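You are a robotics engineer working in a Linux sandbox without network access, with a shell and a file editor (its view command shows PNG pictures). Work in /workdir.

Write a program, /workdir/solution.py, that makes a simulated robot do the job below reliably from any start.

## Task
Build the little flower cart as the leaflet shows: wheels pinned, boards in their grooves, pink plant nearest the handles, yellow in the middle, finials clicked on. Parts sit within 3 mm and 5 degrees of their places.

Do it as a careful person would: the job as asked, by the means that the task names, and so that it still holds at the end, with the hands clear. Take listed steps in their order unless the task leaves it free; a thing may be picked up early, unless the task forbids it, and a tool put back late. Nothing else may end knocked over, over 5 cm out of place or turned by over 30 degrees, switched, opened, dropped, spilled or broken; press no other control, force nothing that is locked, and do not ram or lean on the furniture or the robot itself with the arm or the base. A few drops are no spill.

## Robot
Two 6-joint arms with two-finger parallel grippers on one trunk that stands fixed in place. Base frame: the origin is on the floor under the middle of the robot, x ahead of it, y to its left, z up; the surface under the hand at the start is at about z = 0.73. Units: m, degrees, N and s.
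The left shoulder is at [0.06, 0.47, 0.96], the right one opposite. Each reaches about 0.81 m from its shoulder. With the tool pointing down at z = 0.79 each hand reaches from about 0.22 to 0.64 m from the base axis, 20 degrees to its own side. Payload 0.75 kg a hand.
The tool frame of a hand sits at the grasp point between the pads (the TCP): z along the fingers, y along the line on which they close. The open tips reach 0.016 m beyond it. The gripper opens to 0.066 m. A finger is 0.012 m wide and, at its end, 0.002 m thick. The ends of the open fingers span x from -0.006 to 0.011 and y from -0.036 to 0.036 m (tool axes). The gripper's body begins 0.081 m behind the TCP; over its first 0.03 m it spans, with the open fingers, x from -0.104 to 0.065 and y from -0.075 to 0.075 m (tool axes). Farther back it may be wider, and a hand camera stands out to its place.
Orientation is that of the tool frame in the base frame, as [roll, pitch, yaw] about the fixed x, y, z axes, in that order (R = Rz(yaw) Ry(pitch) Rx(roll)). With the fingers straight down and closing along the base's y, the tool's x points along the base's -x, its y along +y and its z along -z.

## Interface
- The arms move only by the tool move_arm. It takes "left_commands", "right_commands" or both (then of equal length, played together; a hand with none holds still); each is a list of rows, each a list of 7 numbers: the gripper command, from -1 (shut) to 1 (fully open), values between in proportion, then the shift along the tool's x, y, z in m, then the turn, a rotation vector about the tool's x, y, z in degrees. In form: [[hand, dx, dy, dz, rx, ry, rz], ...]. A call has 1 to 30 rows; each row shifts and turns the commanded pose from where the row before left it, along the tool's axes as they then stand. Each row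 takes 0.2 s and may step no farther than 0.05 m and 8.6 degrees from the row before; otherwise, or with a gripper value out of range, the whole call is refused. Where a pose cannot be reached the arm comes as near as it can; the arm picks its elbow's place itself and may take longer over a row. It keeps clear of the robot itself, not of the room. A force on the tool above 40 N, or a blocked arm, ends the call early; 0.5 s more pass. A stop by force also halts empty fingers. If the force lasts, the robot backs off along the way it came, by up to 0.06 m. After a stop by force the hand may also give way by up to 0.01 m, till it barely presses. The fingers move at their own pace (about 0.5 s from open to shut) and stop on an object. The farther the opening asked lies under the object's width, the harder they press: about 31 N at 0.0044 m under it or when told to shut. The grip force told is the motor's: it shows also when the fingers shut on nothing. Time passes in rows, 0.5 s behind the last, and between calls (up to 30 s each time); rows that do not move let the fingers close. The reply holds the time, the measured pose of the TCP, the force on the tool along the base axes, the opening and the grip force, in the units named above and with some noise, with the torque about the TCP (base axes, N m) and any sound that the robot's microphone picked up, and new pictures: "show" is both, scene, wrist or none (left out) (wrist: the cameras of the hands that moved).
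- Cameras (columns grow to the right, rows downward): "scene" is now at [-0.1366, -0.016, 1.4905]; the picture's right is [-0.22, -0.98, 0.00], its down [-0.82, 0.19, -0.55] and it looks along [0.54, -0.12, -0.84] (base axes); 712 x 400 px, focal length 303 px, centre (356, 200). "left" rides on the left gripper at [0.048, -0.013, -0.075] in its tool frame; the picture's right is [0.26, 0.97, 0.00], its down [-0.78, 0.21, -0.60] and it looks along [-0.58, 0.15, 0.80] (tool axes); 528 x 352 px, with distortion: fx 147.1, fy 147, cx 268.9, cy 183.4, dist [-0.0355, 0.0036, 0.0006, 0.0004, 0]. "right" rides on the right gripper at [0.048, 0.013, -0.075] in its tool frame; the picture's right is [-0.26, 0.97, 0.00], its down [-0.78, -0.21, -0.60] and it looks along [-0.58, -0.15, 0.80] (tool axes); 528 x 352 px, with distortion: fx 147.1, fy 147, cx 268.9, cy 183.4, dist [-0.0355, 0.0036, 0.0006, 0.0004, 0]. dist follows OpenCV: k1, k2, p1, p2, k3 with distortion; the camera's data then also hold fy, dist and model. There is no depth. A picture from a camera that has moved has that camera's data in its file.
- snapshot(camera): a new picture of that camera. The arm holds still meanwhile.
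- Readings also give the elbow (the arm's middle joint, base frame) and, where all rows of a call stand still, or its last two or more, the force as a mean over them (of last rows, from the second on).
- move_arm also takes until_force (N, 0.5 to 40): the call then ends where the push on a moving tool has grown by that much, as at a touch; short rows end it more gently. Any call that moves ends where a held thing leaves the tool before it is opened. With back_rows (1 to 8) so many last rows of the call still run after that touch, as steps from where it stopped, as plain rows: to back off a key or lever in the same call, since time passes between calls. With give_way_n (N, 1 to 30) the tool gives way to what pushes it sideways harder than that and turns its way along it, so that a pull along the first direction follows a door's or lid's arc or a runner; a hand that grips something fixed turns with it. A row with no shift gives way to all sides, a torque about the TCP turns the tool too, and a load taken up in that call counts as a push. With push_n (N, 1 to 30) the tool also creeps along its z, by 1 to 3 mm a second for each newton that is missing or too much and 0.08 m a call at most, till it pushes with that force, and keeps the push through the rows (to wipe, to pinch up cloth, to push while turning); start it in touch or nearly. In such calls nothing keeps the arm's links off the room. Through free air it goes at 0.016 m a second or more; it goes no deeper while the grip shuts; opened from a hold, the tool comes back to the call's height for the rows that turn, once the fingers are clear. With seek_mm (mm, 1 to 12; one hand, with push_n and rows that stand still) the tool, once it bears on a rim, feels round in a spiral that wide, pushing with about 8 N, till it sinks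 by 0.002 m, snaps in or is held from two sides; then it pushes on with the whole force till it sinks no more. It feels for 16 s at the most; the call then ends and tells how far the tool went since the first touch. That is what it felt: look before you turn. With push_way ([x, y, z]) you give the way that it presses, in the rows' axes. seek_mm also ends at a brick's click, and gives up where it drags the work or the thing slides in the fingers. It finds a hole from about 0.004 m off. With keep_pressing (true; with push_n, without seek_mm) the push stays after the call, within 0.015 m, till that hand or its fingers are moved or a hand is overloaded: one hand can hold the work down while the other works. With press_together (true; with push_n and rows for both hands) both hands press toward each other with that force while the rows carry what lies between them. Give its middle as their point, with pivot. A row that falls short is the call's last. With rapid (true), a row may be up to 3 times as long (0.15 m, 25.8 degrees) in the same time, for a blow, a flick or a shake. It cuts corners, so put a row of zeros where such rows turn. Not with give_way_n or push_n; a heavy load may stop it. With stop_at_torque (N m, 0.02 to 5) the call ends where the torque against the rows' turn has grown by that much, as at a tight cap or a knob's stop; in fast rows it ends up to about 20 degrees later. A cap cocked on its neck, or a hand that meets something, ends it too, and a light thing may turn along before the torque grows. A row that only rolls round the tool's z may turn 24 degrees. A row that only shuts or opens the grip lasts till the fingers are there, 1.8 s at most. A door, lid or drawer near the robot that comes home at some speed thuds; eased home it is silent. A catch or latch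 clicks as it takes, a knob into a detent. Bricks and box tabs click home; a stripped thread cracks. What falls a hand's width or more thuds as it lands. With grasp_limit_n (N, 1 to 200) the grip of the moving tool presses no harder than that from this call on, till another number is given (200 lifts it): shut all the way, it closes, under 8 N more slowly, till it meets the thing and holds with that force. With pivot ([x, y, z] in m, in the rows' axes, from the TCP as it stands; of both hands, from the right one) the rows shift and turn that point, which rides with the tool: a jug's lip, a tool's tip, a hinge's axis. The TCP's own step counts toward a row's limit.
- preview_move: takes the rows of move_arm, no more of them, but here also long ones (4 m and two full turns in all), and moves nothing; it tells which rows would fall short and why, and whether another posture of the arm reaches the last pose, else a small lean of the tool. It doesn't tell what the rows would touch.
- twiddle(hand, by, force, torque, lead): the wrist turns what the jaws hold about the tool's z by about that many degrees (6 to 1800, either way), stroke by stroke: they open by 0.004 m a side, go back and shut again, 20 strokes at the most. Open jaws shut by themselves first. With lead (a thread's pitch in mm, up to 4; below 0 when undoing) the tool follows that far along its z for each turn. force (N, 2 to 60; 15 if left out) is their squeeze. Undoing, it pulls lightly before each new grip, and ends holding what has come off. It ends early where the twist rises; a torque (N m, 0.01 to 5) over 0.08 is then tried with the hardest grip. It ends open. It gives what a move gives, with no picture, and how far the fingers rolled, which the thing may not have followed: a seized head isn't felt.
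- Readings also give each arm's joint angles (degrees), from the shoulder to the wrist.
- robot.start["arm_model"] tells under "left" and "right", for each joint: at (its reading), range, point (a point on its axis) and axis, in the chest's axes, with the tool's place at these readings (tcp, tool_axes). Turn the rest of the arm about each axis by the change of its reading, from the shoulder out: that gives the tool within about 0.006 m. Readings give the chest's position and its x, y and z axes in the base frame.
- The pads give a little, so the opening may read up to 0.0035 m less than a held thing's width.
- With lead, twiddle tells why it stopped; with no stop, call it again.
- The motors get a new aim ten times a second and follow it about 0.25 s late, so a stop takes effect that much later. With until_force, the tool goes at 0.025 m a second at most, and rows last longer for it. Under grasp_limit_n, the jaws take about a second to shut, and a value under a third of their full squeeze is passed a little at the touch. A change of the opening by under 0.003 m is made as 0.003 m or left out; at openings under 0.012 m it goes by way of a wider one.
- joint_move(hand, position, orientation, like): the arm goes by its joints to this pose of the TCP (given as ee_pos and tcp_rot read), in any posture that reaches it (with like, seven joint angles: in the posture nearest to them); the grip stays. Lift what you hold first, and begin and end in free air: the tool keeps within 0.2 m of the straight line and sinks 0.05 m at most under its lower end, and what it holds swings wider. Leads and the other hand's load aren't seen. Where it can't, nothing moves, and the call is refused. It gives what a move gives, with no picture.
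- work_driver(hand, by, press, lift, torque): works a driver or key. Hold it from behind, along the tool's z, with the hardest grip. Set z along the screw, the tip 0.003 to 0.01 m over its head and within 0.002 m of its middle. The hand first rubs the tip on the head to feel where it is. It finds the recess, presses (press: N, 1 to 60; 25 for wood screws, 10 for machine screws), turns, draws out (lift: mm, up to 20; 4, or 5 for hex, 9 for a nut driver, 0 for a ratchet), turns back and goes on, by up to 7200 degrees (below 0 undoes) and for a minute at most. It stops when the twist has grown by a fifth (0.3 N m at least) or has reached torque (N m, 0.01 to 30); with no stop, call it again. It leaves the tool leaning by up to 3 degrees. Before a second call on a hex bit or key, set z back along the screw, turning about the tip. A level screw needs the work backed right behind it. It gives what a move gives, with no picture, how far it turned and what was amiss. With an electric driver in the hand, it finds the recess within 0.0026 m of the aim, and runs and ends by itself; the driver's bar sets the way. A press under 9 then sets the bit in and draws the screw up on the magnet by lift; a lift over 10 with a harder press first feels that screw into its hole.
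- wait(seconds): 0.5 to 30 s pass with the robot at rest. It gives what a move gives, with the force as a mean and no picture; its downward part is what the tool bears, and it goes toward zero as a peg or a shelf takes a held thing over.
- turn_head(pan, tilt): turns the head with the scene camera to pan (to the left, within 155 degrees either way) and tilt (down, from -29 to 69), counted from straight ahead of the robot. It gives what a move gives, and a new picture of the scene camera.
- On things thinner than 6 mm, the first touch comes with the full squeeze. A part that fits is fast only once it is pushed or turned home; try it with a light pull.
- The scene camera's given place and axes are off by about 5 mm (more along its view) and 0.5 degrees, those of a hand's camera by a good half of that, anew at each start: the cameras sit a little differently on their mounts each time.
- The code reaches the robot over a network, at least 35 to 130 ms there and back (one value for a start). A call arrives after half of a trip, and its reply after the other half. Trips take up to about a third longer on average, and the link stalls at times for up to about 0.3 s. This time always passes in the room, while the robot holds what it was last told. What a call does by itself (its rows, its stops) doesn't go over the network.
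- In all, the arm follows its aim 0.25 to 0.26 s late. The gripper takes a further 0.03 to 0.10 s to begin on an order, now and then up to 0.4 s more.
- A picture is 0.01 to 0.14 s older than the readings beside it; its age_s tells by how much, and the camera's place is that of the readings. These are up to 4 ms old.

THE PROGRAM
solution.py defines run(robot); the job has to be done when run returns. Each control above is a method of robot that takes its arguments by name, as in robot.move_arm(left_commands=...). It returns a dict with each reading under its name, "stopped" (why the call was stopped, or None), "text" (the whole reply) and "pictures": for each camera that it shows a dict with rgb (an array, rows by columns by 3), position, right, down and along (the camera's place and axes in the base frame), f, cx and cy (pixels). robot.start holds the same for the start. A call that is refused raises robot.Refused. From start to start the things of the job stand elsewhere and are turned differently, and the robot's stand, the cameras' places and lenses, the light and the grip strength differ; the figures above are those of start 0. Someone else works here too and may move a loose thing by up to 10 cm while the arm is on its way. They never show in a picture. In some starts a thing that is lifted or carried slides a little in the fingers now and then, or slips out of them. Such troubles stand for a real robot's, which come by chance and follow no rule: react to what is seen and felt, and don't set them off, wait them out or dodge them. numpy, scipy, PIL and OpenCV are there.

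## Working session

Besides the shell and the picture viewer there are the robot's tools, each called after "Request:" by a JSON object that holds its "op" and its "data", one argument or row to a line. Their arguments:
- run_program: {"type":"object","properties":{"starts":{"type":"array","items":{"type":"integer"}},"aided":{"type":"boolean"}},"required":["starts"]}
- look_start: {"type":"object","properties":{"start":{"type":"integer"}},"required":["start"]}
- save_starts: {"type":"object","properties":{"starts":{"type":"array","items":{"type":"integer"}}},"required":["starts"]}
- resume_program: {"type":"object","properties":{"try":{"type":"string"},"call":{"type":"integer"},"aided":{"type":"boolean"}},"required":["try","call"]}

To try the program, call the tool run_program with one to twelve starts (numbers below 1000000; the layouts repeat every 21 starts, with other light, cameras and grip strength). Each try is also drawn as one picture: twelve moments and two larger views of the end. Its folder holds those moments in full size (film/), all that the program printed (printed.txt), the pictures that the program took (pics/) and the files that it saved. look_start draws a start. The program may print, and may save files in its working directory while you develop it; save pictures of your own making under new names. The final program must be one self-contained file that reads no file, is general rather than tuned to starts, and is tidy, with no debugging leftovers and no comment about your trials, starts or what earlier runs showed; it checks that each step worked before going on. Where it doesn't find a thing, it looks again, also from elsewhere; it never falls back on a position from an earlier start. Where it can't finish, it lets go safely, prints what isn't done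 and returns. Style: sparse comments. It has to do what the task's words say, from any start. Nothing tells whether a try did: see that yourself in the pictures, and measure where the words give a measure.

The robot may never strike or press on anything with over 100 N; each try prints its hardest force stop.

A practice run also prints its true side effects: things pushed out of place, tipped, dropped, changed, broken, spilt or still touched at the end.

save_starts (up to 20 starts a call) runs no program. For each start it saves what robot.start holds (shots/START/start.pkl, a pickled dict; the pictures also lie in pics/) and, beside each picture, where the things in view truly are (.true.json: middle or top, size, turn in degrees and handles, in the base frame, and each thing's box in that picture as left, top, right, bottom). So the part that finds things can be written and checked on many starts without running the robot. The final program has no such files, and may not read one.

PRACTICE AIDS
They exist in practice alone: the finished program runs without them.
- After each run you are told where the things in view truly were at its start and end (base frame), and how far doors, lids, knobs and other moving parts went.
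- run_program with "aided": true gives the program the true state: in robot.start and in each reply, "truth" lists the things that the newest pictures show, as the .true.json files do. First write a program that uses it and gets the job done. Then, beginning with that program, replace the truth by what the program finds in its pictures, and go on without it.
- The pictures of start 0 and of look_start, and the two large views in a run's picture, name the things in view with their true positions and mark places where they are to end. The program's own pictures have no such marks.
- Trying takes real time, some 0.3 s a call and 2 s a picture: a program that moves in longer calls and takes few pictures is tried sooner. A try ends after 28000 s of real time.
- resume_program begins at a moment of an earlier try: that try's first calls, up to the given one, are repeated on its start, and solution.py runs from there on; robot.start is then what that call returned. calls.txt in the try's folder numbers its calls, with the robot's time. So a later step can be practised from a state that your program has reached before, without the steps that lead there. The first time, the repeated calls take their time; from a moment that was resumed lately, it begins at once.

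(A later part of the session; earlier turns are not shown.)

```bash
cd /workdir; cat dev/40_world.py dev/45_search.py
```

```text
# ---------------------------------------------------------------- what is known of the places (a Kalman filter)

def sigmas(mm, deg):
    """Six standard deviations from one or three for the shift and one or three for the turn."""
    return np.r_[np.broadcast_to(mm, 3) * MM, np.broadcast_to(deg, 3) * DEG]


def carried(A, B):
    """How a nudge of pose A shows in a pose B that rides on it."""
    M = np.eye(6)
    M[:3, 3:] = -skew(B[:3, 3] - A[:3, 3])
    return M


def both(R):
    return np.kron(np.eye(2), R[:3, :3])


class World:
    SIZE = 6 * 40

    def __init__(self):
        self.P, self.used, self.things, self.arms = np.zeros((self.SIZE, self.SIZE)), 0, [], []

    def allot(self, sigma):
        k = slice(self.used, self.used + 6)
        self.used += 6
        self.reset(k, np.diag(sigma ** 2))
        return k

    def reset(self, k, spread):
        self.P[k], self.P[:, k] = 0, 0
        self.P[k, k] = spread

    def correct(self, J, noise, y, after):
        """Takes in that J @ state, blurred by noise, turned out as y with covariance `after`."""
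        S = J @ self.P @ J.T + noise + 1e-12 * np.eye(len(y))
        K = np.linalg.solve(S, J @ self.P).T
        self.P -= K @ (S - after) @ K.T
        self.P = (self.P + self.P.T) / 2
        for node in self.arms + self.things:
            node.amend(K @ y)

    def solids(self):
        return [t for t in self.things if t.shape and t.T is not None]

    def bodies(self, without=()):
        return [(t.shape, t.pose()) for t in self.solids() if t not in without] + self.links()

    def links(self, without=None):
        return [body for arm in self.arms if arm is not without for body in arm.links(arm.posture())]


class Thing:
    """Something whose pose T on its parent (or in the room) is estimated; T is None while it is not found."""

    def __init__(self, world, name, shape=None, parent=None, T=None, sigma=np.zeros(6)):
        self.world, self.name, self.shape, self.parent, self.T = world, name, shape, parent, T
        self.k, self.gain = world.allot(sigma), 1.0
        world.things.append(self)

    def pose(self):
        return self.parent.pose() @ self.T if self.parent else self.T

    def jacobian(self):
        J, A = np.zeros((6, World.SIZE)), np.eye(4)
        if self.parent:
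            A = self.parent.pose()
            J = carried(A, A @ self.T) @ self.parent.jacobian()
        J[:, self.k] += both(A)
        return J

    def amend(self, d):
        if self.T is not None:
            self.T = nudged(self.T, d[self.k])

    def set(self, parent, T, sigma):
        self.parent, self.T = parent, T
        self.world.reset(self.k, np.diag(sigma ** 2))

    def loosen(self, sigma):
        self.world.P[self.k, self.k] += np.diag(sigma ** 2)

    def pass_to(self, parent):
        """Changes the parent, keeping the pose and what is known about it."""
        T, J = self.pose(), self.jacobian()
        if parent:
            A = parent.pose()
            T, J = inv(A) @ T, both(A).T @ (J - carried(A, T) @ parent.jacobian())
        F = np.eye(World.SIZE)
        F[self.k] = J
        self.parent, self.T, self.world.P = parent, T, F @ self.world.P @ F.T

    def rides_on(self, other):
        return self is other or self.parent is other or isinstance(self.parent, Thing) and self.parent.rides_on(other)

    def doubt(self, other):
        """Covariance of this pose as seen from another thing, in the room's axes."""
        J = self.jacobian() - carried(other.pose(), self.pose()) @ other.jacobian()
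        return J @ self.world.P @ J.T


# ---------------------------------------------------------------- reading one picture

def unlike(seen, expected):
    """From 0 to 1, how little two log colours agree."""
    d = seen - expected
    light, tint = d.mean(-1), expected.std(-1) * 1.73
    return 1 - np.exp(-0.5 * (((d * d).sum(-1) - 3 * light ** 2) / (0.06 + 0.15 * tint) ** 2 + (light / 0.3) ** 2))


def on_bench(points):
    return (abs(points[..., 0] - 0.54) < 0.34) & (abs(points[..., 1] - 0.07) < 0.58)


def resting(shape, R, height=TABLE):
    return pose((0, 0, height - (shape.hull @ R.T)[:, 2].min()), R)


def lattice(xs, ys):
    return np.stack(np.meshgrid(xs, ys), -1).reshape(-1, 2)


class Sight:
    """A picture compared with the model of the world."""

    def __init__(self, world, camera, view):
        self.world, self.camera, self.view = world, camera, view
        pixels = lattice(*(np.arange(5, n, 10) for n in view.size))
        far, colour, _, _ = self.cast(pixels)
        bare = pixels[(colour == GREY) & on_bench(self.eye() + self.rays(pixels) * far[:, None])]
        self.log = np.log(view.rgb * self.balance(bare) + 25).astype(np.float32)

    def balance(self, bare):
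        """A smooth gain that turns the bare table grey."""
        def terms(pixels):
            u, v = ((pixels - bare.mean(0)) / self.view.size[0] * 4).T
            return np.c_[np.ones_like(u), np.tanh(u), np.tanh(v), np.tanh(u * u)]

        if len(bare) < 60:
            return self.camera.gain
        gains, A = np.log(COLOURS[GREY] / (self.view.sample(self.view.rgb, bare) + 1)), terms(bare)
        k = np.r_[[np.median(gains, 0)], np.zeros((3, 3))]
        self.camera.gain = np.exp(k[0])
        for _ in range(4):
            w = np.exp(-((gains - A @ k) ** 2).sum(1) / 0.06)
            k = np.linalg.solve((A.T * w) @ A + np.diag([1e-3, 1, 1, 1]) * (0.02 * w.sum() + 1), (A.T * w) @ gains)
        return np.exp(terms(lattice(*map(np.arange, self.view.size))) @ k).reshape(self.view.rgb.shape)

    def eye(self):
        return self.camera.pose()[:3, 3]

    def rays(self, pixels):
        return self.view.rays(pixels) @ self.camera.pose()[:3, :3].T

    def cast(self, pixels, without=()):
        return cast(self.world.bodies(without), self.eye(), self.rays(pixels))

    def trace(self, thing):
        things, camera = self.world.solids(), self.camera
        J = np.r_[camera.jacobian(), thing.jacobian()]
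        noise = np.diag(np.r_[sigmas(0.05, 0.04), sigmas(0.12, 0.06 + 0.003 / thing.shape.radius)] ** 2)
        riders = [i for i, t in enumerate(things) if camera.parent and t.rides_on(camera.parent)]
        fit = Fit(self.view, camera.pose(), self.world.bodies(), things.index(thing), J @ self.world.P @ J.T + noise, riders)
        return fit, J, noise

    def fit(self, thing):
        """Fits the thing's edges and, if enough of them are found, corrects the world by them."""
        fit, J, noise = self.trace(thing)
        fit.run(2500)
        fit.good = fit.seen > min(3 + 2 * fit.vague, 30) and fit.match > min(0.38 + 0.02 * fit.vague, 0.55)
        if fit.good:
            self.world.correct(J, noise, fit.y, fit.after)
        return fit

    def presence(self, thing):
        """From -1 (its place looks empty) to 1 (it looks as it should); 0 also if that cannot be seen."""
        points = put(inv(self.camera.pose()) @ thing.pose(), thing.shape.hull)
        if (points[:, 2] < 0.01).all():
            return 0.0
        uv = np.clip(self.view.project(points[points[:, 2] > 0.01]), 1, self.view.size - 2)
        pixels = lattice(*np.linspace(uv.min(0), uv.max(0), 30).T)
        _, colour, normal, which = self.cast(pixels)
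        k = which == self.world.solids().index(thing)
        if not k.any():
            return 0.0
        there, gone = shade(colour[k], normal[k]), shade(*self.cast(pixels[k], [thing])[1:3])
        seen = self.view.sample(self.log, pixels[k])
        plain = seen.mean(1) > np.log(60)
        room = (unlike(there, gone) * plain).sum() + 4 * 900 / (np.ptp(uv, axis=0).prod() + 1)
        return ((unlike(seen, gone) - unlike(seen, there)) * plain).sum() / room


class Search:
    """Looks in a picture for what the known bodies do not explain."""

    def __init__(self, sight):
        self.view, self.log, self.eye, self.rays = sight.view, sight.log, sight.eye(), sight.rays
        size = tuple(int(n) for n in self.view.size)
        pixels = lattice(*(np.arange(0.5, n, 2) for n in size))
        far, colour, normal, _ = sight.cast(pixels)
        maps = far, on_bench(self.eye + self.rays(pixels) * far[:, None]), shade(colour, normal)
        self.far, self.bench, expected = (
            cv2.resize(x.reshape(size[1] // 2, size[0] // 2, -1).astype(np.float32), size, interpolation=cv2.INTER_NEAREST)
            for x in maps)
        shadows = expected - 0.35, *(np.roll(expected, by, (0, 1)) for by in ((2, 0), (-2, 0), (0, 2), (0, -2)))
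        self.odd = np.min([unlike(self.log, x) for x in (expected, *shadows)], 0)

    def at_height(self, pixel, z):
        ray = self.rays(pixel)
        return self.eye + ray * (z - self.eye[2]) / min(ray[2], -0.05)

    def seeds(self, colours, radius, count):
        """Pixels at the middle of unexplained patches of these colours and about this size."""
        self.hued = np.maximum(self.odd - np.min([unlike(self.log, shade(c, 0.6 * EZ)) for c in colours], 0), 0).astype(np.float32)
        reach = self.view.f[0] * radius / np.percentile(self.far[self.bench > 0], 30)
        near, wide = (cv2.GaussianBlur(self.hued, (0, 0), max(1.0, reach / 3) * k) for k in (1, 2.5))
        blobs, seeds = (near - (1.5 if radius < 0.03 else 0.5) * wide) * self.bench, []
        while len(seeds) < count and blobs.max() > 0.01:
            v, u = np.unravel_index(blobs.argmax(), blobs.shape)
            seeds.append(np.array([u, v], float))
            cv2.circle(blobs, (int(u), int(v)), int(reach * 0.8) + 3, 0, -1)
        return seeds

    def rate(self, parts, R, pixel, span):
        """Slides a picture of the parts, turned by R, about a pixel. Returns the best (quality, pixel, pose)."""
        shape = parts[0][0]
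        T = resting(shape, R)
        centre = put(T, shape.centre)
        middle = self.at_height(pixel, centre[2])
        size = min(self.view.f[0] * shape.radius / np.linalg.norm(middle - self.eye), 150)
        stride = max(size / 16, 0.7)
        grid = lattice(*[np.arange(-22, 23) * stride] * 2)
        placed = shifted(T, middle - centre)
        depth, colour, normal, which = cast([(s, placed @ U) for s, U in parts], self.eye, self.rays(pixel + grid))
        mask = (which >= 0).reshape(45, 45).astype(np.uint8)
        gap, band = (2 * int(px / stride + 0.7) + 1 for px in (0.8 + size / 30, 2.8 + size / 7))
        ring = cv2.dilate(mask, np.ones((band, band))) > cv2.dilate(mask, np.ones((gap, gap)))
        inner, outer = (k[::len(k) // n + 1] for k, n in ((np.flatnonzero(mask), 250), (np.flatnonzero(ring), 100)))
        if not len(inner) or not len(outer):
            return -1.0, pixel, placed
        shifts = pixel + lattice(*[np.linspace(-1, 1, 11) * (span * size + 1)] * 2)
        at, sample = shifts[:, None] + grid[inner], self.view.sample
        shown = (sample(self.far, at) > depth[inner] - 0.01) & ((at > 0) & (at < self.view.size - 1)).all(-1)
        gain = sample(self.odd, at) - unlike(sample(self.log, at), shade(colour[inner], normal[inner]))
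        quality = (gain * shown).sum(1) / np.maximum(shown.sum(1), 0.6 * len(inner))
        around = shifts[:, None] + grid[outer]
        quality -= (0.3 * sample(self.odd, around) + 0.4 * sample(self.hued, around)).mean(1) * ring.sum() / mask.sum()
        best = quality.argmax()
        return quality[best], shifts[best], shifted(T, self.at_height(shifts[best], centre[2]) - centre)

    def find(self, parts, rests, near=None):
        """Likely poses of the parts on the table, as (quality, pose), the best first.

        `rests` holds (orientation, period of its heading in degrees); the first part carries the others.
        """
        found, radius = [], parts[0][0].radius
        colours = {int(c) for shape, _ in parts for c in shape.colour} - {DARK, WHITE} or {WHITE}
        for seed in self.seeds(colours, radius, 6 if radius > 0.1 else 10):
            if near is not None and np.linalg.norm(self.at_height(seed, near[2]) - near) > 0.04 + radius:
                continue
            turns = [rz(yaw) @ R for R, period in rests for yaw in range(0, period, 15)]
            quality, pixel, T = max((self.rate(parts, R, seed, 0.5) for R in turns), key=lambda r: r[0])
            for step in (8, 4) if quality > -0.1 else ():
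                quality, pixel, T = max((self.rate(parts, rz(yaw) @ T[:3, :3], pixel, step / 50)
                                         for yaw in (0, -step, step)), key=lambda r: r[0])
            if quality > 0 and on_bench(T[:3, 3]):
                found.append((quality, T))
        return sorted(found, key=lambda r: -r[0])
```

```bash
cd /workdir; cat dev/50_arm.py dev/55_plan.py
```

```text
# ---------------------------------------------------------------- the arms

UPPER, FORE, HAND, KINK = np.hypot(0.3, 0.06), 0.3, 0.1997, np.arctan2(0.06, 0.3) / DEG
LOWEST, HIGHEST = np.array([[-150, -90, 27, -120, 14, -168], [150, 64, 165, 120, 118, 168]])
LEVER = np.array([9, 9, 6, 3.5, 3.5, 1.5]) * MM
PAD = np.array([3.4, 0, 16]) * MM


class Trouble(Exception):
    """A step did not work out; it may be tried anew."""


class Halted(Trouble):
    """The robot ended a move early."""


def chain(shoulder, q):
    """Each joint's axis and place, and the tool's pose."""
    A = rz(q[0])
    elbow = shoulder + A @ ry(q[1] + KINK)[:, 2] * UPPER
    B = A @ ry(q[1] + q[2] - 90)
    wrist = elbow + B[:, 0] * FORE
    C = B @ rx(q[3]) @ ry(q[4])
    axes = np.array([EZ, A[:, 1], A[:, 1], B[:, 0], C[:, 1], C[:, 0]])
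    return axes, np.array([shoulder, shoulder, elbow, wrist, wrist, wrist]), pose(wrist + C[:, 0] * HAND, C @ rx(q[5]) @ ry(90))


def solve(shoulder, T):
    """The joint angles for a pose of the tool, with the wrist bent downward; None if it is too far."""
    w = T[:3, 3] - T[:3, 2] * HAND - shoulder
    d = np.linalg.norm(w)
    if not 0.1 < d < UPPER + FORE:
        return None
    lift = np.arccos((UPPER ** 2 + d * d - FORE ** 2) / (2 * UPPER * d)) / DEG
    bend = np.arccos((UPPER ** 2 + FORE ** 2 - d * d) / (2 * UPPER * FORE)) / DEG
    q = [heading(w), np.arccos(w[2] / d) / DEG - lift - KINK, 180 - bend + KINK]
    M = (rz(q[0]) @ ry(q[1] + q[2] - 90)).T @ T[:3, :3] @ ry(-90)
    wrist = np.arctan2(M[1, 0], -M[2, 0]), np.arccos(np.clip(M[0, 0], -1, 1)), np.arctan2(M[0, 1], M[0, 2])
    return np.r_[q, np.array(wrist) / DEG]


def told_pose(reply, side):
    return pose(reply[side + '_ee_pos'], Rotation.from_euler('xyz', reply[side + '_tcp_rot'], degrees=True).as_matrix())


class Arm:
    """An arm whose true posture is its reading plus estimated offsets."""

    DRIFT = sigmas(1.0, 0.3)

    def __init__(self, world, robot, side):
        self.world, self.robot, self.side = world, robot, side
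        s = 1 if side == 'left' else -1
        self.signs = np.array([-s, 1, 1, -s, 1, -s])
        self.shoulder = np.array([0.06, s * 0.47, 0.96])
        self.offsets, self.drift = np.zeros(6), np.zeros(6)
        self.k_offsets, self.k_drift = world.allot(np.array([1.0, 1.0, 1.2, 3, 3, 3]) * DEG), world.allot(self.DRIFT)
        axes = [[s * 0.2566, -0.7755, -0.5769], [0.9665, s * 0.2049, s * 0.1544], [0, -0.5972, 0.8021]]
        self.mount = pose((0.048, -s * 0.013, -0.075), Rotation.from_matrix(axes).as_matrix())
        self.camera = Thing(world, side, None, self, self.mount, sigmas(2.5, 0.4))
        self.palm = Thing(world, 'palm', PALM, self, pose())
        self.fingers = [Thing(world, 'finger', shape, self, pose()) for shape in FINGERS]
        self.load, self.q, self.grip, self.command, self.reply = None, None, 1.0, None, None
        self.lags = np.array([[-0.2, -1.2, -0.55, -0.4, -0.5, -0.5], [0.2, 0.4, 0.6, 0.4, 0.5, 0.5]])
        self.read(robot.start)
        world.arms.append(self)

    def read(self, reply):
        self.reply, self.gap = reply, reply[self.side + '_finger_gap']
        for s, finger in zip((-1, 1), self.fingers):
            finger.T = pose((0, s * self.gap / 2, 0))
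        self.stands_at(told_pose(reply, self.side), np.delete(reply[self.side + '_joint angles'], 2) * self.signs)

    def stands_at(self, T, roughly=None):
        q = solve(self.shoulder, T)
        if roughly is not None and (q is None or abs(q - roughly).max() > 5):
            q = roughly
        kept = 1 if self.q is None else np.exp(-np.linalg.norm((q - self.q) * LEVER) / 0.4)
        P, k = self.world.P, self.k_drift
        P[k] *= kept
        P[:, k] *= kept
        P[k, k] += np.diag(self.DRIFT ** 2) * (1 - kept ** 2)
        self.q, self.drift, self.known = q, self.drift * kept, None

    def amend(self, d):
        self.offsets = self.offsets + d[self.k_offsets] / DEG
        self.drift, self.known = self.drift + d[self.k_drift], None

    def posture(self):
        return self.q + self.offsets

    def tool(self, posture):
        return nudged(chain(self.shoulder, posture)[2], self.drift)

    def pose(self):
        if self.known is None:
            self.known = self.tool(self.posture())
        return self.known

    def jacobian(self):
        axes, places, T = chain(self.shoulder, self.posture())
        J = np.zeros((6, World.SIZE))
        J[:, self.k_offsets] = np.c_[cross(axes, T[:3, 3] - places), axes].T
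        J[:, self.k_drift] = np.eye(6)
        return J

    def reach(self, T, slack=0):
        """The posture for a true pose of the tool, or None."""
        q = solve(self.shoulder, nudged(T, -self.drift))
        return q if q is not None and (q > LOWEST - slack).all() and (q < HIGHEST + slack).all() else None

    def links(self, posture):
        _, places, _ = chain(self.shoulder, posture)
        return [(LINK, pose(a, frame(b - a))) for a, b in (places[1:3], places[2:4])]

    def sync(self):
        """Makes the commanded pose known, by ordering the arm to where it is."""
        self.command = self.q + self.lags.mean(0)
        T = chain(self.shoulder, self.command)[2]
        self.read(self.robot.joint_move(hand=self.side, position=T[:3, 3].tolist(),
                                        orientation=Rotation.from_matrix(T[:3, :3]).as_euler('xyz', degrees=True).tolist(),
                                        like=np.insert(self.command * self.signs, 2, 0).tolist()))

    def rows(self, command):
        A, B = chain(self.shoulder, self.command)[2], chain(self.shoulder, command)[2]
        self.command, d = command, offset(A, B)
        n = int(max(np.linalg.norm(d[:3]) / 0.048, np.linalg.norm(d[3:]) / DEG / 8.3)) + 1
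        steps = [inv(nudged(A, d * i / n)) @ nudged(A, d * (i + 1) / n) for i in range(n)]
        return [[self.grip, *step[:3, 3].tolist(), *(rotvec(step) / DEG).tolist()] for step in steps]

    def send(self, rows, **options):
        for i in range(0, len(rows), 30):
            reply = self.robot.move_arm(**{self.side + '_commands': rows[i:i + 30]}, **options)
            for arm in self.world.arms:
                arm.read(reply)
            if reply['stopped']:
                self.command = self.q + self.lags.mean(0)
                raise Halted(f'{self.side} arm: {reply["stopped"]}')
        return reply

    def follow(self, postures, free=True, **options):
        """Goes through true postures, one a row. Each joint is ordered ahead by the lag that its friction causes."""
        q, way, rows = self.q, np.zeros(6, int), []
        for target in np.array(postures) - self.offsets:
            moving = abs(target - q) * LEVER > 0.00025
            way, q = np.where(moving, np.sign(target - q), way).astype(int), np.where(moving, target, q)
            rows += self.rows(np.where(moving, target + self.lags[(way + 1) // 2, range(6)], self.command))
        reply = self.send(rows, **options)
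        for j in np.flatnonzero(way) if free else ():
            i = (way[j] + 1) // 2
            self.lags[i, j] += 0.5 * np.clip(self.command[j] - self.q[j] - self.lags[i, j], -0.8, 0.8)
        return reply

    def line(self, A, B, step):
        """Postures along the straight way from A to B, or None."""
        d = offset(A, B)
        n = int(max(np.linalg.norm(d[:3]), 0.15 * np.linalg.norm(d[3:])) / step) + 1
        postures = [self.reach(nudged(A, d * (i + 1) / n), 5) for i in range(n)]
        return None if any(q is None for q in postures) else postures

    def glide(self, T, step=0.012, free=True, **options):
        postures = self.line(self.pose(), T, step)
        if postures is None:
            raise Trouble(f'the {self.side} arm cannot reach so far')
        return self.follow(postures, free, **options)

    def jaws(self, gap, **options):
        self.grip = float(np.clip(gap / 0.033 - 1, -1, 1))
        return self.send([[self.grip, 0, 0, 0, 0, 0, 0]], **options)


# ---------------------------------------------------------------- keeping clear of things

def beads(xs, ys, zs, r):
    """Balls (x, y, z, r) that line the faces of a box given in mm."""
    grids = [np.linspace(lo + r, hi - r, int((hi - lo - 2 * r) / (1.6 * r)) + 2) for lo, hi in (xs, ys, zs)]
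    points = np.array(list(itertools.product(*grids)))
    skin = ((points == points.min(0)) | (points == points.max(0))).any(1)
    return np.c_[points[skin], np.full(skin.sum(), r + 6)] * MM


def skin(shape, step, r):
    points = np.r_[shape.hull, shape.outline(EX, step)[0], shape.outline(EY, step)[0]]
    points = points[np.unique(np.round(points / step * 2), axis=0, return_index=True)[1]]
    return np.c_[points, np.full(len(points), r)]


def finger_beads(shape):
    tip = skin(Shape(shape.solids[:1]), 0.005, 0)
    tip[:, 3] = 0.001 + 0.05 * (PAD[2] - tip[:, 2])
    return np.r_[tip, skin(Shape([Block(BLACK, (-40, -24, 27, *ys), (-81, -24, 27, *ys)) for ys in
                                  [np.sign(shape.centre[1]) * np.array([6, 27])]]), 0.012, 0.005)]


FINGER_BEADS = [finger_beads(shape) for shape in FINGERS]
PALM_BEADS = np.r_[beads((-104, 65), (-75, 75), (-135, -81), 13), [(0, 0, z * MM, 0.055) for z in (-160, -200)]]


def hand_beads(gap, load=None):
    """Balls that cover a hand opened so far, and its load (shape, pose in the tool)."""
    balls = [PALM_BEADS] + [b + (0, s * gap / 2, 0, 0) for s, b in zip((-1, 1), FINGER_BEADS)]
    if load:
        balls.append(skin(load[0], max(0.006, load[0].radius / 12), 0.001))
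        balls[-1][:, :3] = put(load[1], balls[-1][:, :3])
    return np.concatenate(balls)


def gap_to(bodies, points, radii):
    """The least distance (up to 5 cm) from the balls to the bodies."""
    least = 0.05
    for shape, T in bodies:
        local = put(inv(T), points)
        outside = np.maximum(shape.low - local, local - shape.high).max(1)
        k = np.flatnonzero(outside - radii < least)
        if len(k):
            least = min(least, (shape.distance(local[k]) - radii[k]).min())
    return least


class Room:
    """What one arm has to keep clear of."""

    def __init__(self, arm, without=(), more=()):
        self.arm, world = arm, arm.world
        self.bodies = [(t.shape, t.pose()) for t in world.solids() if not t.rides_on(arm) and t not in without]
        self.bodies += world.links(arm) + list(more)

    def clearance(self, postures, balls):
        points, radii = [], []
        for q in postures:
            _, places, T = chain(self.arm.shoulder, q)
            points += [put(T, balls[:, :3]), np.linspace(places[2], places[3], 8)]
            radii += [balls[:, 3], np.full(8, 0.05)]
        points, radii = np.concatenate(points), np.concatenate(radii)
        return min((points[:, 2] - radii).min() - TABLE, gap_to(self.bodies, points, radii))

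    def between(self, a, b):
        n = int(max(np.linalg.norm((b - a) * LEVER) / 0.02, abs(b - a).max() / 6.5)) + 1
        return list(np.linspace(a, b, n + 1)[1:])

    def raised(self, q):
        """Postures like q with the hand higher up or drawn in."""
        _, places, T = chain(self.arm.shoulder, q)
        inward = unit((self.arm.shoulder - places[3]) * (1, 1, 0))
        for up, back in ((0, 0), (0.05, 0), (0.05, 0.03), (0.11, 0.03), (0.11, 0.09), (0.18, 0.08), (0.22, 0.18)):
            p = solve(self.arm.shoulder, shifted(T, EZ * up + inward * back))
            if p is not None and p[2] > LOWEST[2] - 5:
                yield np.clip(np.r_[p[:3], q[3:] if abs(p[3] - q[3]) > 40 else p[3:]], LOWEST - 5, HIGHEST + 5)

    def route(self, goal, balls, wide=0.02):
        """Postures from here to the goal that keep well clear, or None."""
        start, rng = self.arm.posture(), np.random.default_rng(0)
        ends = [(q, self.clearance([q], balls)) for q in (start, goal)]

        @functools.cache
        def free(a, b):
            steps = self.between(np.array(a), np.array(b))
            needs = [min(wide, *(c - 0.002 + 0.08 * np.linalg.norm((q - end) * LEVER) for end, c in ends)) for q in steps]
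            order = np.argsort(abs(np.arange(len(steps)) - len(steps) / 2))
            return all(self.clearance([steps[i]], balls) > needs[i] for i in order)

        def length(way):
            return np.linalg.norm(np.diff(way, axis=0) * LEVER, axis=1).sum()

        ups, downs = list(self.raised(start)) or [start], list(self.raised(goal)) or [goal]
        ways = sorted(([start, a, b, goal] for a in ups for b in downs), key=length)
        for _ in range(150):
            a, b = ups[rng.integers(len(ups))], downs[rng.integers(len(downs))]
            via = a + (b - a) * rng.random(6) + rng.normal(size=6) * (12, 15, 15, 10, 15, 10) - (0, 20, -10, 0, 0, 0)
            ways.append([start, a, np.clip(via, LOWEST, HIGHEST), b, goal])
        for way in ways:
            legs = [(a, b) for a, b in zip(way, way[1:]) if abs(a - b).max() > 0.3] or [(start, goal)]
            if all(free(tuple(a), tuple(b)) for a, b in legs):
                return [q for a, b in legs for q in self.between(a, b)]
        return None


def strain(q):
    """How awkward a posture is."""
    return (np.maximum(0, np.maximum(LOWEST + (10, 10, 16, 50, 22, 25) - q, q - HIGHEST + (10, 8, 10, 50, 15, 25))) ** 2
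            @ (0.01, 0.01, 0.004, 0.0004, 0.003, 0.002)) + (q[5] / 200) ** 2


# ---------------------------------------------------------------- ways to hold the parts

def pinch(point, closing, approach, depth):
    """The tool's pose with its fingertips `depth` mm beyond a point."""
    y, z = unit(closing), unit(approach)
    R = np.stack([cross(y, z), y, z], 1)
    return pose((np.array(point) + z * depth) * MM - R @ PAD, R)


class Grasp:
    """T is the tool's pose on the part. With skew, the fingers come at a slant and the part rights itself in them."""

    def __init__(self, T, width, spare, cost=0.0, skew=0):
        self.held, self.width, self.opening, self.skew = T, width * MM, min(width + spare, 66) * MM, skew
        self.T = T @ pose(PAD) @ pose(R=rx(skew)) @ pose(-PAD)
        self.cost = cost + (skew / 14) ** 2


class Kind:
    """A sort of part: its grasps, the turns that leave it the same, and how it can lie on the table."""

    def __init__(self, shape, grasps, turns, rests):
        self.shape, self.grasps, self.rests = shape, grasps, rests
        self.turns = [pose(R=R) for R in turns]


def leaning(point, width, spare, depth, tilts, cost=0.0, skews=(0,), turned=np.eye(3)):
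    return [Grasp(pinch(point, turned @ EY, turned @ ry(tilt) @ -EZ, depth), width, spare, cost + max(tilt, 0) / 120, skew)
            for tilt in tilts for skew in skews]


ROUND, HALF, UPRIGHT = [rz(a) for a in range(0, 360, 15)], [rz(0), rz(180)], np.eye(3)
TILTS = (0, 15, -15, 30, -30, 42, -42, 55, -55)
SKEWS = (0, 8, -8, 14, -14, 20, -20, 26, -26)


def board_kind(shape, places):
    grasps = [g for x in places for g in leaning((x, 0, 12), 6, 18, 4, TILTS[:7], (x / 60) ** 2)]
    return Kind(shape, grasps, HALF, [(rx(90), 180), (UPRIGHT, 180)])


KINDS = {
    'chassis': Kind(CHASSIS, [g for x in (-26.5, 26.5) for a in (90, -90)
                              for g in leaning((x, 0, 60), 17, 18, 1, TILTS[:7], turned=rz(a))], [UPRIGHT], [(UPRIGHT, 360)]),
    'wheel': Kind(WHEEL, [Grasp(pinch((33, 0, 0), EZ, -EX, 2.5), 8, 18, skew=s) for s in SKEWS],
                  ROUND + [R @ rx(180) for R in ROUND], [(UPRIGHT, 1), (rx(12), 360), (rx(90), 180)]),
    'linch pin': Kind(PIN, leaning((0, 0, 9), 12, 16, 2, TILTS), ROUND, [(ry(90), 360), (rx(180), 1)]),
    'side board': board_kind(SIDE_BOARD, (0, 25, -25)),
    'tail board': board_kind(TAIL_BOARD, (0,)),
    'pole': Kind(POLE, [g for z in (105, 80) for g in leaning((0, 0, z), 10, 18, 4, TILTS, (z < 100) / 4)], ROUND, [(ry(90), 360)]),
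    'canopy': Kind(CANOPY, [g for x in (0, 25, -25, 45, -45) for g in leaning((x, 0, 43), 18, 20, 1.5, TILTS[:7], (x / 50) ** 2, SKEWS)],
                   HALF, [(UPRIGHT, 180)]),
    'finial': Kind(FINIAL, leaning((0, 0, 3), 18, 16, 3, TILTS), ROUND, [(ry(81), 360), (UPRIGHT, 1)]),
    **{name + ' plant': Kind(shape, leaning((0, 0, 38), 46, 20, 2, TILTS), ROUND, [(UPRIGHT, 1), (ry(79), 360)])
       for name, shape in PLANTS.items()}}
```

View /workdir/start0/pics/000_scene.png

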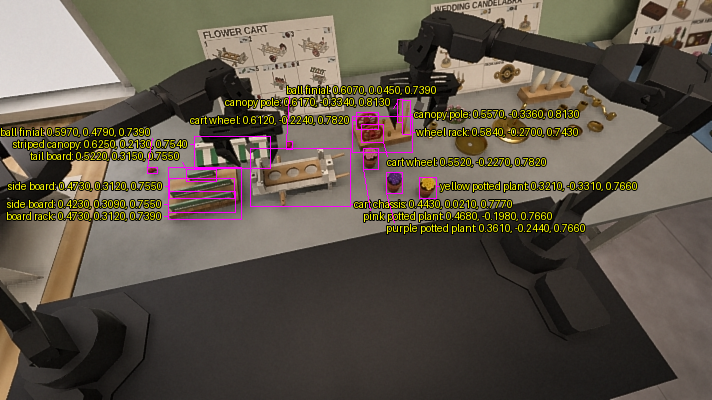

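```bash
cd /workdir; cat dev/lib.py dev/ed.py dev/t8.py dev/t9.py; head -60 layouts.txt; ls; ls runs
```

```text
import sys, json, glob, pickle, time
from PIL import Image
SRC=sorted(glob.glob('/workdir/dev/[0-9][0-9]_*.py'))
for f in SRC: exec(compile(open(f).read(),f,'exec'))
def load(path):
    d=json.load(open(path[:-4]+'.json')); d['rgb']=np.array(Image.open(path).convert('RGB')); v=View(d); v.path=path; return v
def render(view,cam,bodies):
    W,H=view.size; u,v=np.meshgrid(np.arange(W),np.arange(H)); rays=view.rays(np.stack([u,v],-1).reshape(-1,2))@cam[:3,:3].T
    out=[]
    for k in range(0,len(rays),20000):
        t,c,n,w=cast(bodies,cam[:3,3],rays[k:k+20000]); out.append(COLOURS[c]*(0.68+0.32*n[:,2:]+0.08*n[:,:1]))
    return np.concatenate(out).reshape(H,W,3).astype(np.uint8)
def overlay(view,Es,sc=3,crop=True,pad=15,flip=True):
    """Es: list of (uv, normal, residual or None)"""
    im=cv2.resize(view.rgb.clip(0,255).astype(np.uint8),None,fx=sc,fy=sc,interpolation=cv2.INTER_CUBIC)
    for uv,nn,res in Es:
        for k,(p,n) in enumerate(zip(uv,nn)):
            t=np.array([n[1],-n[0]])*0.6; a=((p+0.5-t)*sc-0.5)*16; b=((p+0.5+t)*sc-0.5)*16
            col=(0,255,255) if res is None else ((0,255,0) if abs(res[k])<0.5 else (255,255,0) if abs(res[k])<1.0 else (255,0,255))
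            cv2.line(im,tuple(int(x) for x in a),tuple(int(x) for x in b),col,1,cv2.LINE_AA,4)
    uv=np.concatenate([e[0] for e in Es]) if Es else []
    if crop is True and len(uv):
        lo=np.maximum(uv.min(0)-pad,0).astype(int)*sc; hi=(uv.max(0)+pad).astype(int)*sc; im=im[lo[1]:hi[1],lo[0]:hi[0]]
    elif isinstance(crop,tuple): im=im[crop[1]*sc:crop[3]*sc,crop[0]*sc:crop[2]*sc]
    return im[::-1,::-1] if view.size[0]==528 and flip else im
def fitE(f):
    if f.seen<=2: return (np.zeros((0,2)),np.zeros((0,2)),None)
    return (f.pixels(f.y)[0],f.edges.normal,np.where(f.like>0.04,f.miss,9) if getattr(f,'good',True) else None)
def sheet(ims,out,W=1900):
    rows=[[]]
    for i in ims:
        if rows[-1] and sum(j.shape[1] for j in rows[-1])+i.shape[1]>W: rows.append([])
        rows[-1].append(i)
    S=np.zeros((sum(max(j.shape[0] for j in r) for r in rows),max(sum(j.shape[1] for j in r) for r in rows),3),np.uint8); y=0
    for r in rows:
        x=0
        for j in r: S[y:y+j.shape[0],x:x+j.shape[1]]=j; x+=j.shape[1]
        y+=max(j.shape[0] for j in r)
    Image.fromarray(S).save(out)
def show(T): return '[%.4f %.4f %.4f | %.1f %.1f %.1f]'%(*T[:3,3],*Rotation.from_matrix(T[:3,:3]).as_euler('xyz',degrees=True))
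def sub(f,a,b,n=1):
    f=f if '/' in f else __import__('glob').glob(f'/workdir/dev/{f}*.py')[0]
    s=open(f).read(); assert a in s,(f,a); assert n==0 or s.count(a)==1,(f,a,s.count(a)); open(f,'w').write(s.replace(a,b))
def cut(f,a,b,new):
    """replace from the start of a up to (not including) b"""
    f=f if '/' in f else __import__('glob').glob(f'/workdir/dev/{f}*.py')[0]
    s=open(f).read(); assert s.count(a)==1,(f,a,s.count(a)); i=s.index(a); j=s.index(b,i+1) if b else len(s); open(f,'w').write(s[:i]+new+s[j:])
exec(open('/workdir/dev/lib.py').read())
class R: pass
I=np.eye(3)
def mm(*p): return np.array(p)*MM
BR=[(BOARD_RACK,pose())]+[(s,pose(mm(0,y,25))) for s,y in ((SIDE_BOARD,-50),(SIDE_BOARD,0),(TAIL_BOARD,50))]
WR=[(WHEEL_RACK,pose())]+[(WHEEL,pose(mm(-45,y,52),rx(90))) for y in (-30,30)]+[(POLE,pose(mm(65,y,6))) for y in (-30,30)]
items=[('wheel rack',WR,[(I,360)],1),('board rack',BR,[(I,360)],1),('canopy',[(CANOPY,pose())],[(I,180)],1),('chassis',[(CHASSIS,pose())],[(I,360)],1)]
items+=[(n,[(s,pose())],[(I,1)],1) for n,s in PLANTS.items()]+[('finial',[(FINIAL,pose())],[(ry(81),360)],2),('pin',[(PIN,pose())],[(ry(90),360)],0)]
ims=[]
for s in map(int,sys.argv[1:]):
    L=pickle.load(open(f'runs/011_start{s}/log.pkl','rb'))
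    r=R(); r.start=[x for x in L if x[0]=='head'][0][1]
    w=World(); arms=[Arm(w,r,x) for x in ('left','right')]
    v=View(r.start['pictures']['scene']); cam=v.told
    head=Thing(w,'head',None,None,cam,sigmas(4,0.5)); Thing(w,'plinth',PLINTH,None,pose((0,0,TABLE)))
    t0=time.time(); Es=[]; line='== %d'%s; S=Sight(w,head,v)
    for name,parts,rests,n in items:
        f=Search(S).find(parts,rests)
        line+=' | '+name[:7]+': '+' '.join('%.2f'%q+('(%.2f,%.2f)'%tuple(T[:2,3]) if name in('pin','finial') else '') for q,T in f[:3])
        for q,T in f[:n]:
            th=Thing(w,name,parts[0][0],None,T,sigmas((10,10,0.1),(0.05,0.05,5)))
            for sh,U in parts[1:]: Thing(w,'part',sh,th,U,sigmas(0.3,0.5))
            if name=='chassis':
                sc=[]
                for U in (T,T@pose(R=rz(180))): th.T=U; sc.append((S.trace(th)[0].run(1000).score,U))
                th.T=max(sc,key=lambda x:x[0])[1]; line+=' flip %.0f %.0f'%(sc[0][0],sc[1][0])
            ft=S.fit(th); Es.append(fitE(ft)); line+=' m%.2f p%.2f'%(ft.match,S.presence(th))+(' yaw %.0f'%heading(th.pose()[:3,0]) if name=='chassis' else '')
    print(line,'t %.1f'%(time.time()-t0), [(t['centre'][:2]) for t in r.start['truth'] if t['name'] in ('linch pin',)])
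    ims.append(overlay(v,Es,2))
sheet(ims,'pics/a.png')
exec(open('/workdir/dev/lib.py').read())
class R: pass
I=np.eye(3)
def mm(*p): return np.array(p)*MM
BR=[(BOARD_RACK,pose())]+[(s,pose(mm(0,y,25))) for s,y in ((SIDE_BOARD,-50),(SIDE_BOARD,0),(TAIL_BOARD,50))]
WR=[(WHEEL_RACK,pose())]+[(WHEEL,pose(mm(-45,y,52),rx(90))) for y in (-30,30)]+[(POLE,pose(mm(65,y,6))) for y in (-30,30)]
items=[('canopy',[(CANOPY,pose())],[(I,180)],1),('wheel rack',WR,[(I,360)],1),('board rack',BR,[(I,360)],1),('chassis',[(CHASSIS,pose())],[(I,360)],1)]
items+=[(n,[(s,pose())],[(I,1)],1) for n,s in PLANTS.items()]+[('finial',[(FINIAL,pose())],[(ry(81),360)],2)]
NM={id(WHEEL):'wheel',id(POLE):'pole',id(SIDE_BOARD):'side',id(TAIL_BOARD):'tail'}
ims=[]; STAT=[]; STRIP=Shape([box(WHITE,(0,3),(-210,210),(0,60))]); PLINTH=Shape([box(BLACK, (-300, 210), (-650, 650), (90, 100))])
def stats(v,cam,w):
    S=Search(v,cam.pose(),w.bodies()); uv=np.stack(np.meshgrid(np.arange(2,v.size[0]-2,2),np.arange(2,v.size[1]-2,2)),-1).reshape(-1,2)
    t,c,n,wh=cast(w.bodies(),S.eye,S.rays(uv)); k=(c!=GREY)&(c!=UNKNOWN)&(c!=BLACK); uv,c,n=uv[k],c[k],n[k]
    ok=np.ones(len(uv),bool)
    for d in ((1,1),(-1,1),(1,-1),(-1,-1)):
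        _,c2,n2,_=cast(w.bodies(),S.eye,S.rays(uv+np.array(d)*0.9)); ok&=(c2==c)&((n*n2).sum(1)>0.7)
    STAT.append((cam.name,c[ok],n[ok],S.log[uv[ok,1],uv[ok,0]]))
for s in map(int,sys.argv[1:]):
    L=pickle.load(open(f'runs/011_start{s}/log.pkl','rb'))
    r=R(); r.start=[x for x in L if x[0]=='head'][0][1]
    w=World(); arms={x:Arm(w,r,x) for x in ('left','right')}
    v=View(r.start['pictures']['scene']); cam=v.told
    head=Thing(w,'head',None,None,cam,sigmas(4,0.5)); Thing(w,'plinth',PLINTH,None,pose((0,0,TABLE)))
    t0=time.time(); print('==',s); kit=[]
    for name,parts,rests,n in items:
        S=Sight(w,head,v); f=Search(S).find(parts,rests)
        for q,T in f[:n]:
            if name=='chassis':
                tr=[t for t in r.start['truth'] if 'chassis' in t['name']][0]
                if abs(wrap(heading(T[:3,0])-tr['yaw']))>90: T=T@pose(R=rz(180))
            if name=='finial':
                tr=min([t for t in r.start['truth'] if 'finial' in t['name']] or [dict(centre=[0,0,0],yaw=0)],key=lambda t:np.linalg.norm(T[:3,3]-t['centre'])); T=pose(T[:3,3],rz(tr['yaw']+180)@ry(81))
            th=Thing(w,name,parts[0][0],None,T,sigmas((10,10,0.1),(0.05,0.05,5))); kit.append(th)
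            for sh,U in parts[1:]: kit.append(Thing(w,NM[id(sh)],sh,th,U,sigmas(0.5,1)))
            ft=S.fit(th)
    f=Search(S).find([(STRIP,pose()),(LEAFLET,pose())],[(I,1)]); print([('%.2f'%q,show(T)) for q,T in f[:2]])
    leaf=Thing(w,'leaf',LEAFLET,None,f[0][1],sigmas((15,25,0.1),(0.05,5,2))); ft=S.fit(leaf); print('leaf',ft.match,ft.seen,show(leaf.pose())); kit.append(leaf); pl=[t for t in w.things if t.name=='plinth'][0]; pl.loosen(sigmas((10,0,15),0))
    for x in L:
        if x[0]=='move' : arms[x[1]].read(x[4])
        if x[0]!='snap': continue
        a=arms[x[1]]; v=View(x[3]['pictures'][x[1]]); a.stands_at(v.told@inv(a.mount)); Es=[]; S=Sight(w,a.camera,v); line=x[1]; t0=time.time()
        def size(t):
            p=put(inv(a.camera.pose()),put(t.pose(),t.shape.centre)); return v.shows(p)*t.shape.radius/np.linalg.norm(p)
        for th in a.fingers+sorted([t for t in kit if size(t)>0.03],key=lambda t:-S.trace(t)[0].seen*(t.shape.radius>0.09)):
            ft=S.fit(th); Es.append(fitE(ft)); line+=' %s %.2f/%.0f'%(th.name[:6],ft.match,ft.seen)
        print(line[:0],'| t %.1f'%(time.time()-t0),a.offsets.round(1),(offset(a.mount,a.camera.T)/sigmas(1,1)).round(1)); ims.append(overlay(v,Es,2,crop=False)); ft=S.fit(pl); print('   leaf',show(leaf.pose()),'plinth %.2f %.0f'%(ft.match,ft.seen),show(pl.pose())); ims[-1]=overlay(v,Es+[fitE(ft)],2,crop=False)
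sheet(ims[:4],'pics/a.png',2200); pickle.dump(STAT,open('dev/stat.pkl','wb'))
== 0 [0.3378, 0.1016, 0.9869] [0.3356, -0.249, 1.0252] [-12.8, 56.7] [-0.1366 -0.016   1.4905] 303.0 147.1 [-0.0003, 0.0, 0.96]
   ball finial [0.597, 0.479, 0.739] [0.018, 0.018, 0.024] -61.0 81 {}
   ball finial [0.607, 0.045, 0.739] [0.018, 0.018, 0.024] 159.0 81 {}
   board rack [0.473, 0.312, 0.739] [0.195, 0.13, 0.018] -87.0 0 {}
   canopy pole [0.557, -0.336, 0.813] [0.01, 0.01, 0.154] -88.0 0 {}
   canopy pole [0.617, -0.334, 0.813] [0.01, 0.01, 0.154] -88.0 0 {}
   cart chassis [0.443, 0.021, 0.777] [0.28, 0.184, 0.094] 89.0 0 {}
   cart wheel [0.552, -0.227, 0.782] [0.074, 0.074, 0.022] -88.0 90 {}
   cart wheel [0.612, -0.224, 0.782] [0.074, 0.074, 0.022] -88.0 90 {}
   pink potted plant [0.468, -0.198, 0.766] [0.046, 0.046, 0.072] -85.0 0 {}
   purple potted plant [0.361, -0.244, 0.766] [0.046, 0.046, 0.072] 62.0 0 {}
   side board [0.423, 0.309, 0.755] [0.172, 0.006, 0.038] -87.0 0 {}
   side board [0.473, 0.312, 0.755] [0.172, 0.006, 0.038] -87.0 0 {}
   striped canopy [0.625, 0.213, 0.754] [0.242, 0.11, 0.049] -93.0 0 {}
   tail board [0.522, 0.315, 0.755] [0.076, 0.006, 0.038] -87.0 0 {}
   wheel rack [0.584, -0.27, 0.743] [0.18, 0.1, 0.027] -88.0 0 {}
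   yellow potted plant [0.321, -0.331, 0.766] [0.046, 0.046, 0.072] -66.0 0 {}
== 1 [0.2772, 0.0816, 1.0755] [0.3086, -0.1713, 1.0828] [17.5, 61.5] [-0.1434  0.0201  1.4847] 252.8 147.1 [0.0001, -0.0002, 0.9602]
   ball finial [0.388, 0.384, 0.739] [0.018, 0.018, 0.024] 123.0 81 {}
   canopy pole [0.565, -0.308, 0.813] [0.01, 0.01, 0.154] -112.0 0 {}
   canopy pole [0.62, -0.331, 0.813] [0.01, 0.01, 0.154] -112.0 0 {}
   cart chassis [0.512, 0.028, 0.777] [0.28, 0.184, 0.094] -90.0 0 {}
   cart wheel [0.606, -0.206, 0.782] [0.074, 0.074, 0.022] -112.0 90 {}
   cart wheel [0.662, -0.229, 0.782] [0.074, 0.074, 0.022] -112.0 90 {}
   pink potted plant [0.362, -0.104, 0.766] [0.046, 0.046, 0.072] 44.0 0 {}
   purple potted plant [0.324, -0.193, 0.766] [0.046, 0.046, 0.072] -1.0 0 {}
   side board [0.473, 0.294, 0.755] [0.172, 0.006, 0.038] -88.0 0 {}
   side board [0.523, 0.296, 0.755] [0.172, 0.006, 0.038] -88.0 0 {}
   striped canopy [0.67, 0.185, 0.754] [0.242, 0.11, 0.049] -90.0 0 {}
   tail board [0.573, 0.298, 0.755] [0.076, 0.006, 0.038] -88.0 0 {}
   yellow potted plant [0.32, -0.336, 0.766] [0.046, 0.046, 0.072] 90.0 0 {}
== 2 [0.2791, 0.0733, 1.0594] [0.3235, -0.1408, 1.0372] [17.5, 61.2] [-0.1432  0.0202  1.485 ] 240.7 147.1 [-0.0, 0.0, 0.9597]
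   board rack [0.425, 0.353, 0.739] [0.195, 0.13, 0.018] -99.0 0 {}
   canopy pole [0.572, -0.358, 0.813] [0.01, 0.01, 0.154] -86.0 0 {}
   canopy pole [0.631, -0.354, 0.813] [0.01, 0.01, 0.154] -86.0 0 {}
   cart chassis [0.48, 0.059, 0.777] [0.28, 0.184, 0.094] -83.0 0 {}
   cart wheel [0.564, -0.249, 0.782] [0.074, 0.074, 0.022] -86.0 90 {}
   cart wheel [0.624, -0.245, 0.782] [0.074, 0.074, 0.022] -86.0 90 {}
   pink potted plant [0.411, -0.171, 0.766] [0.046, 0.046, 0.072] 176.0 0 {}
   purple potted plant [0.228, -0.233, 0.766] [0.046, 0.046, 0.072] -97.0 0 {}
   side board [0.376, 0.36, 0.755] [0.172, 0.006, 0.038] -99.0 0 {}
   side board [0.425, 0.353, 0.755] [0.172, 0.006, 0.038] -99.0 0 {}
   striped canopy [0.67, 0.185, 0.754] [0.242, 0.11, 0.049] -90.0 0 {}
   tail board [0.475, 0.346, 0.755] [0.076, 0.006, 0.038] -99.0 0 {}
   wheel rack [0.597, -0.292, 0.743] [0.18, 0.1, 0.027] -86.0 0 {}
   yellow potted plant [0.44, -0.373, 0.766] [0.046, 0.046, 0.072] 97.0 0 {}
== 3 [0.2727, 0.095, 1.0548] [0.3786, -0.174, 0.9877] [3.4, 51.0] [-0.1289  0.0047  1.498 ] 330.7 147.1 [-0.0001, 0.0001, 0.9598]
   ball finial [0.506, 0.491, 0.739] [0.018, 0.018, 0.024] 143.0 81 {}
   ball finial [0.523, -0.013, 0.739] [0.018, 0.018, 0.024] 106.0 81 {}
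   canopy pole [0.618, -0.177, 0.813] [0.01, 0.01, 0.154] -91.0 0 {}
   canopy pole [0.678, -0.178, 0.813] [0.01, 0.01, 0.154] -91.0 0 {}
   cart chassis [0.363, 0.062, 0.777] [0.28, 0.184, 0.094] 80.0 0 {}
   cart wheel [0.621, -0.067, 0.782] [0.074, 0.074, 0.022] -91.0 90 {}
   cart wheel [0.681, -0.068, 0.782] [0.074, 0.074, 0.022] -91.0 90 {}
   linch pin [0.515, -0.28, 0.736] [0.012, 0.012, 0.035] -179.0 90 {}
   linch pin [0.563, -0.173, 0.736] [0.012, 0.012, 0.035] -98.0 90 {}
   pink potted plant [0.474, -0.136, 0.766] [0.046, 0.046, 0.072] 13.0 0 {}
   purple potted plant [0.443, -0.217, 0.766] [0.046, 0.046, 0.072] -78.0 0 {}
   side board [0.346, 0.33, 0.755] [0.172, 0.006, 0.038] -82.0 0 {}
   side board [0.395, 0.337, 0.755] [0.172, 0.006, 0.038] -82.0 0 {}
dev
layouts.txt
pics
runs
shots
solution.py
start0
002_start1
003_start0
004_start0
005_start0
006_start0
007_start1
008_start2
009_start2
010_start2
011_start0
011_start1
011_start2
011_start3
011_start4
011_start5
011_start6
011_start7
011_start8
011_start9
```

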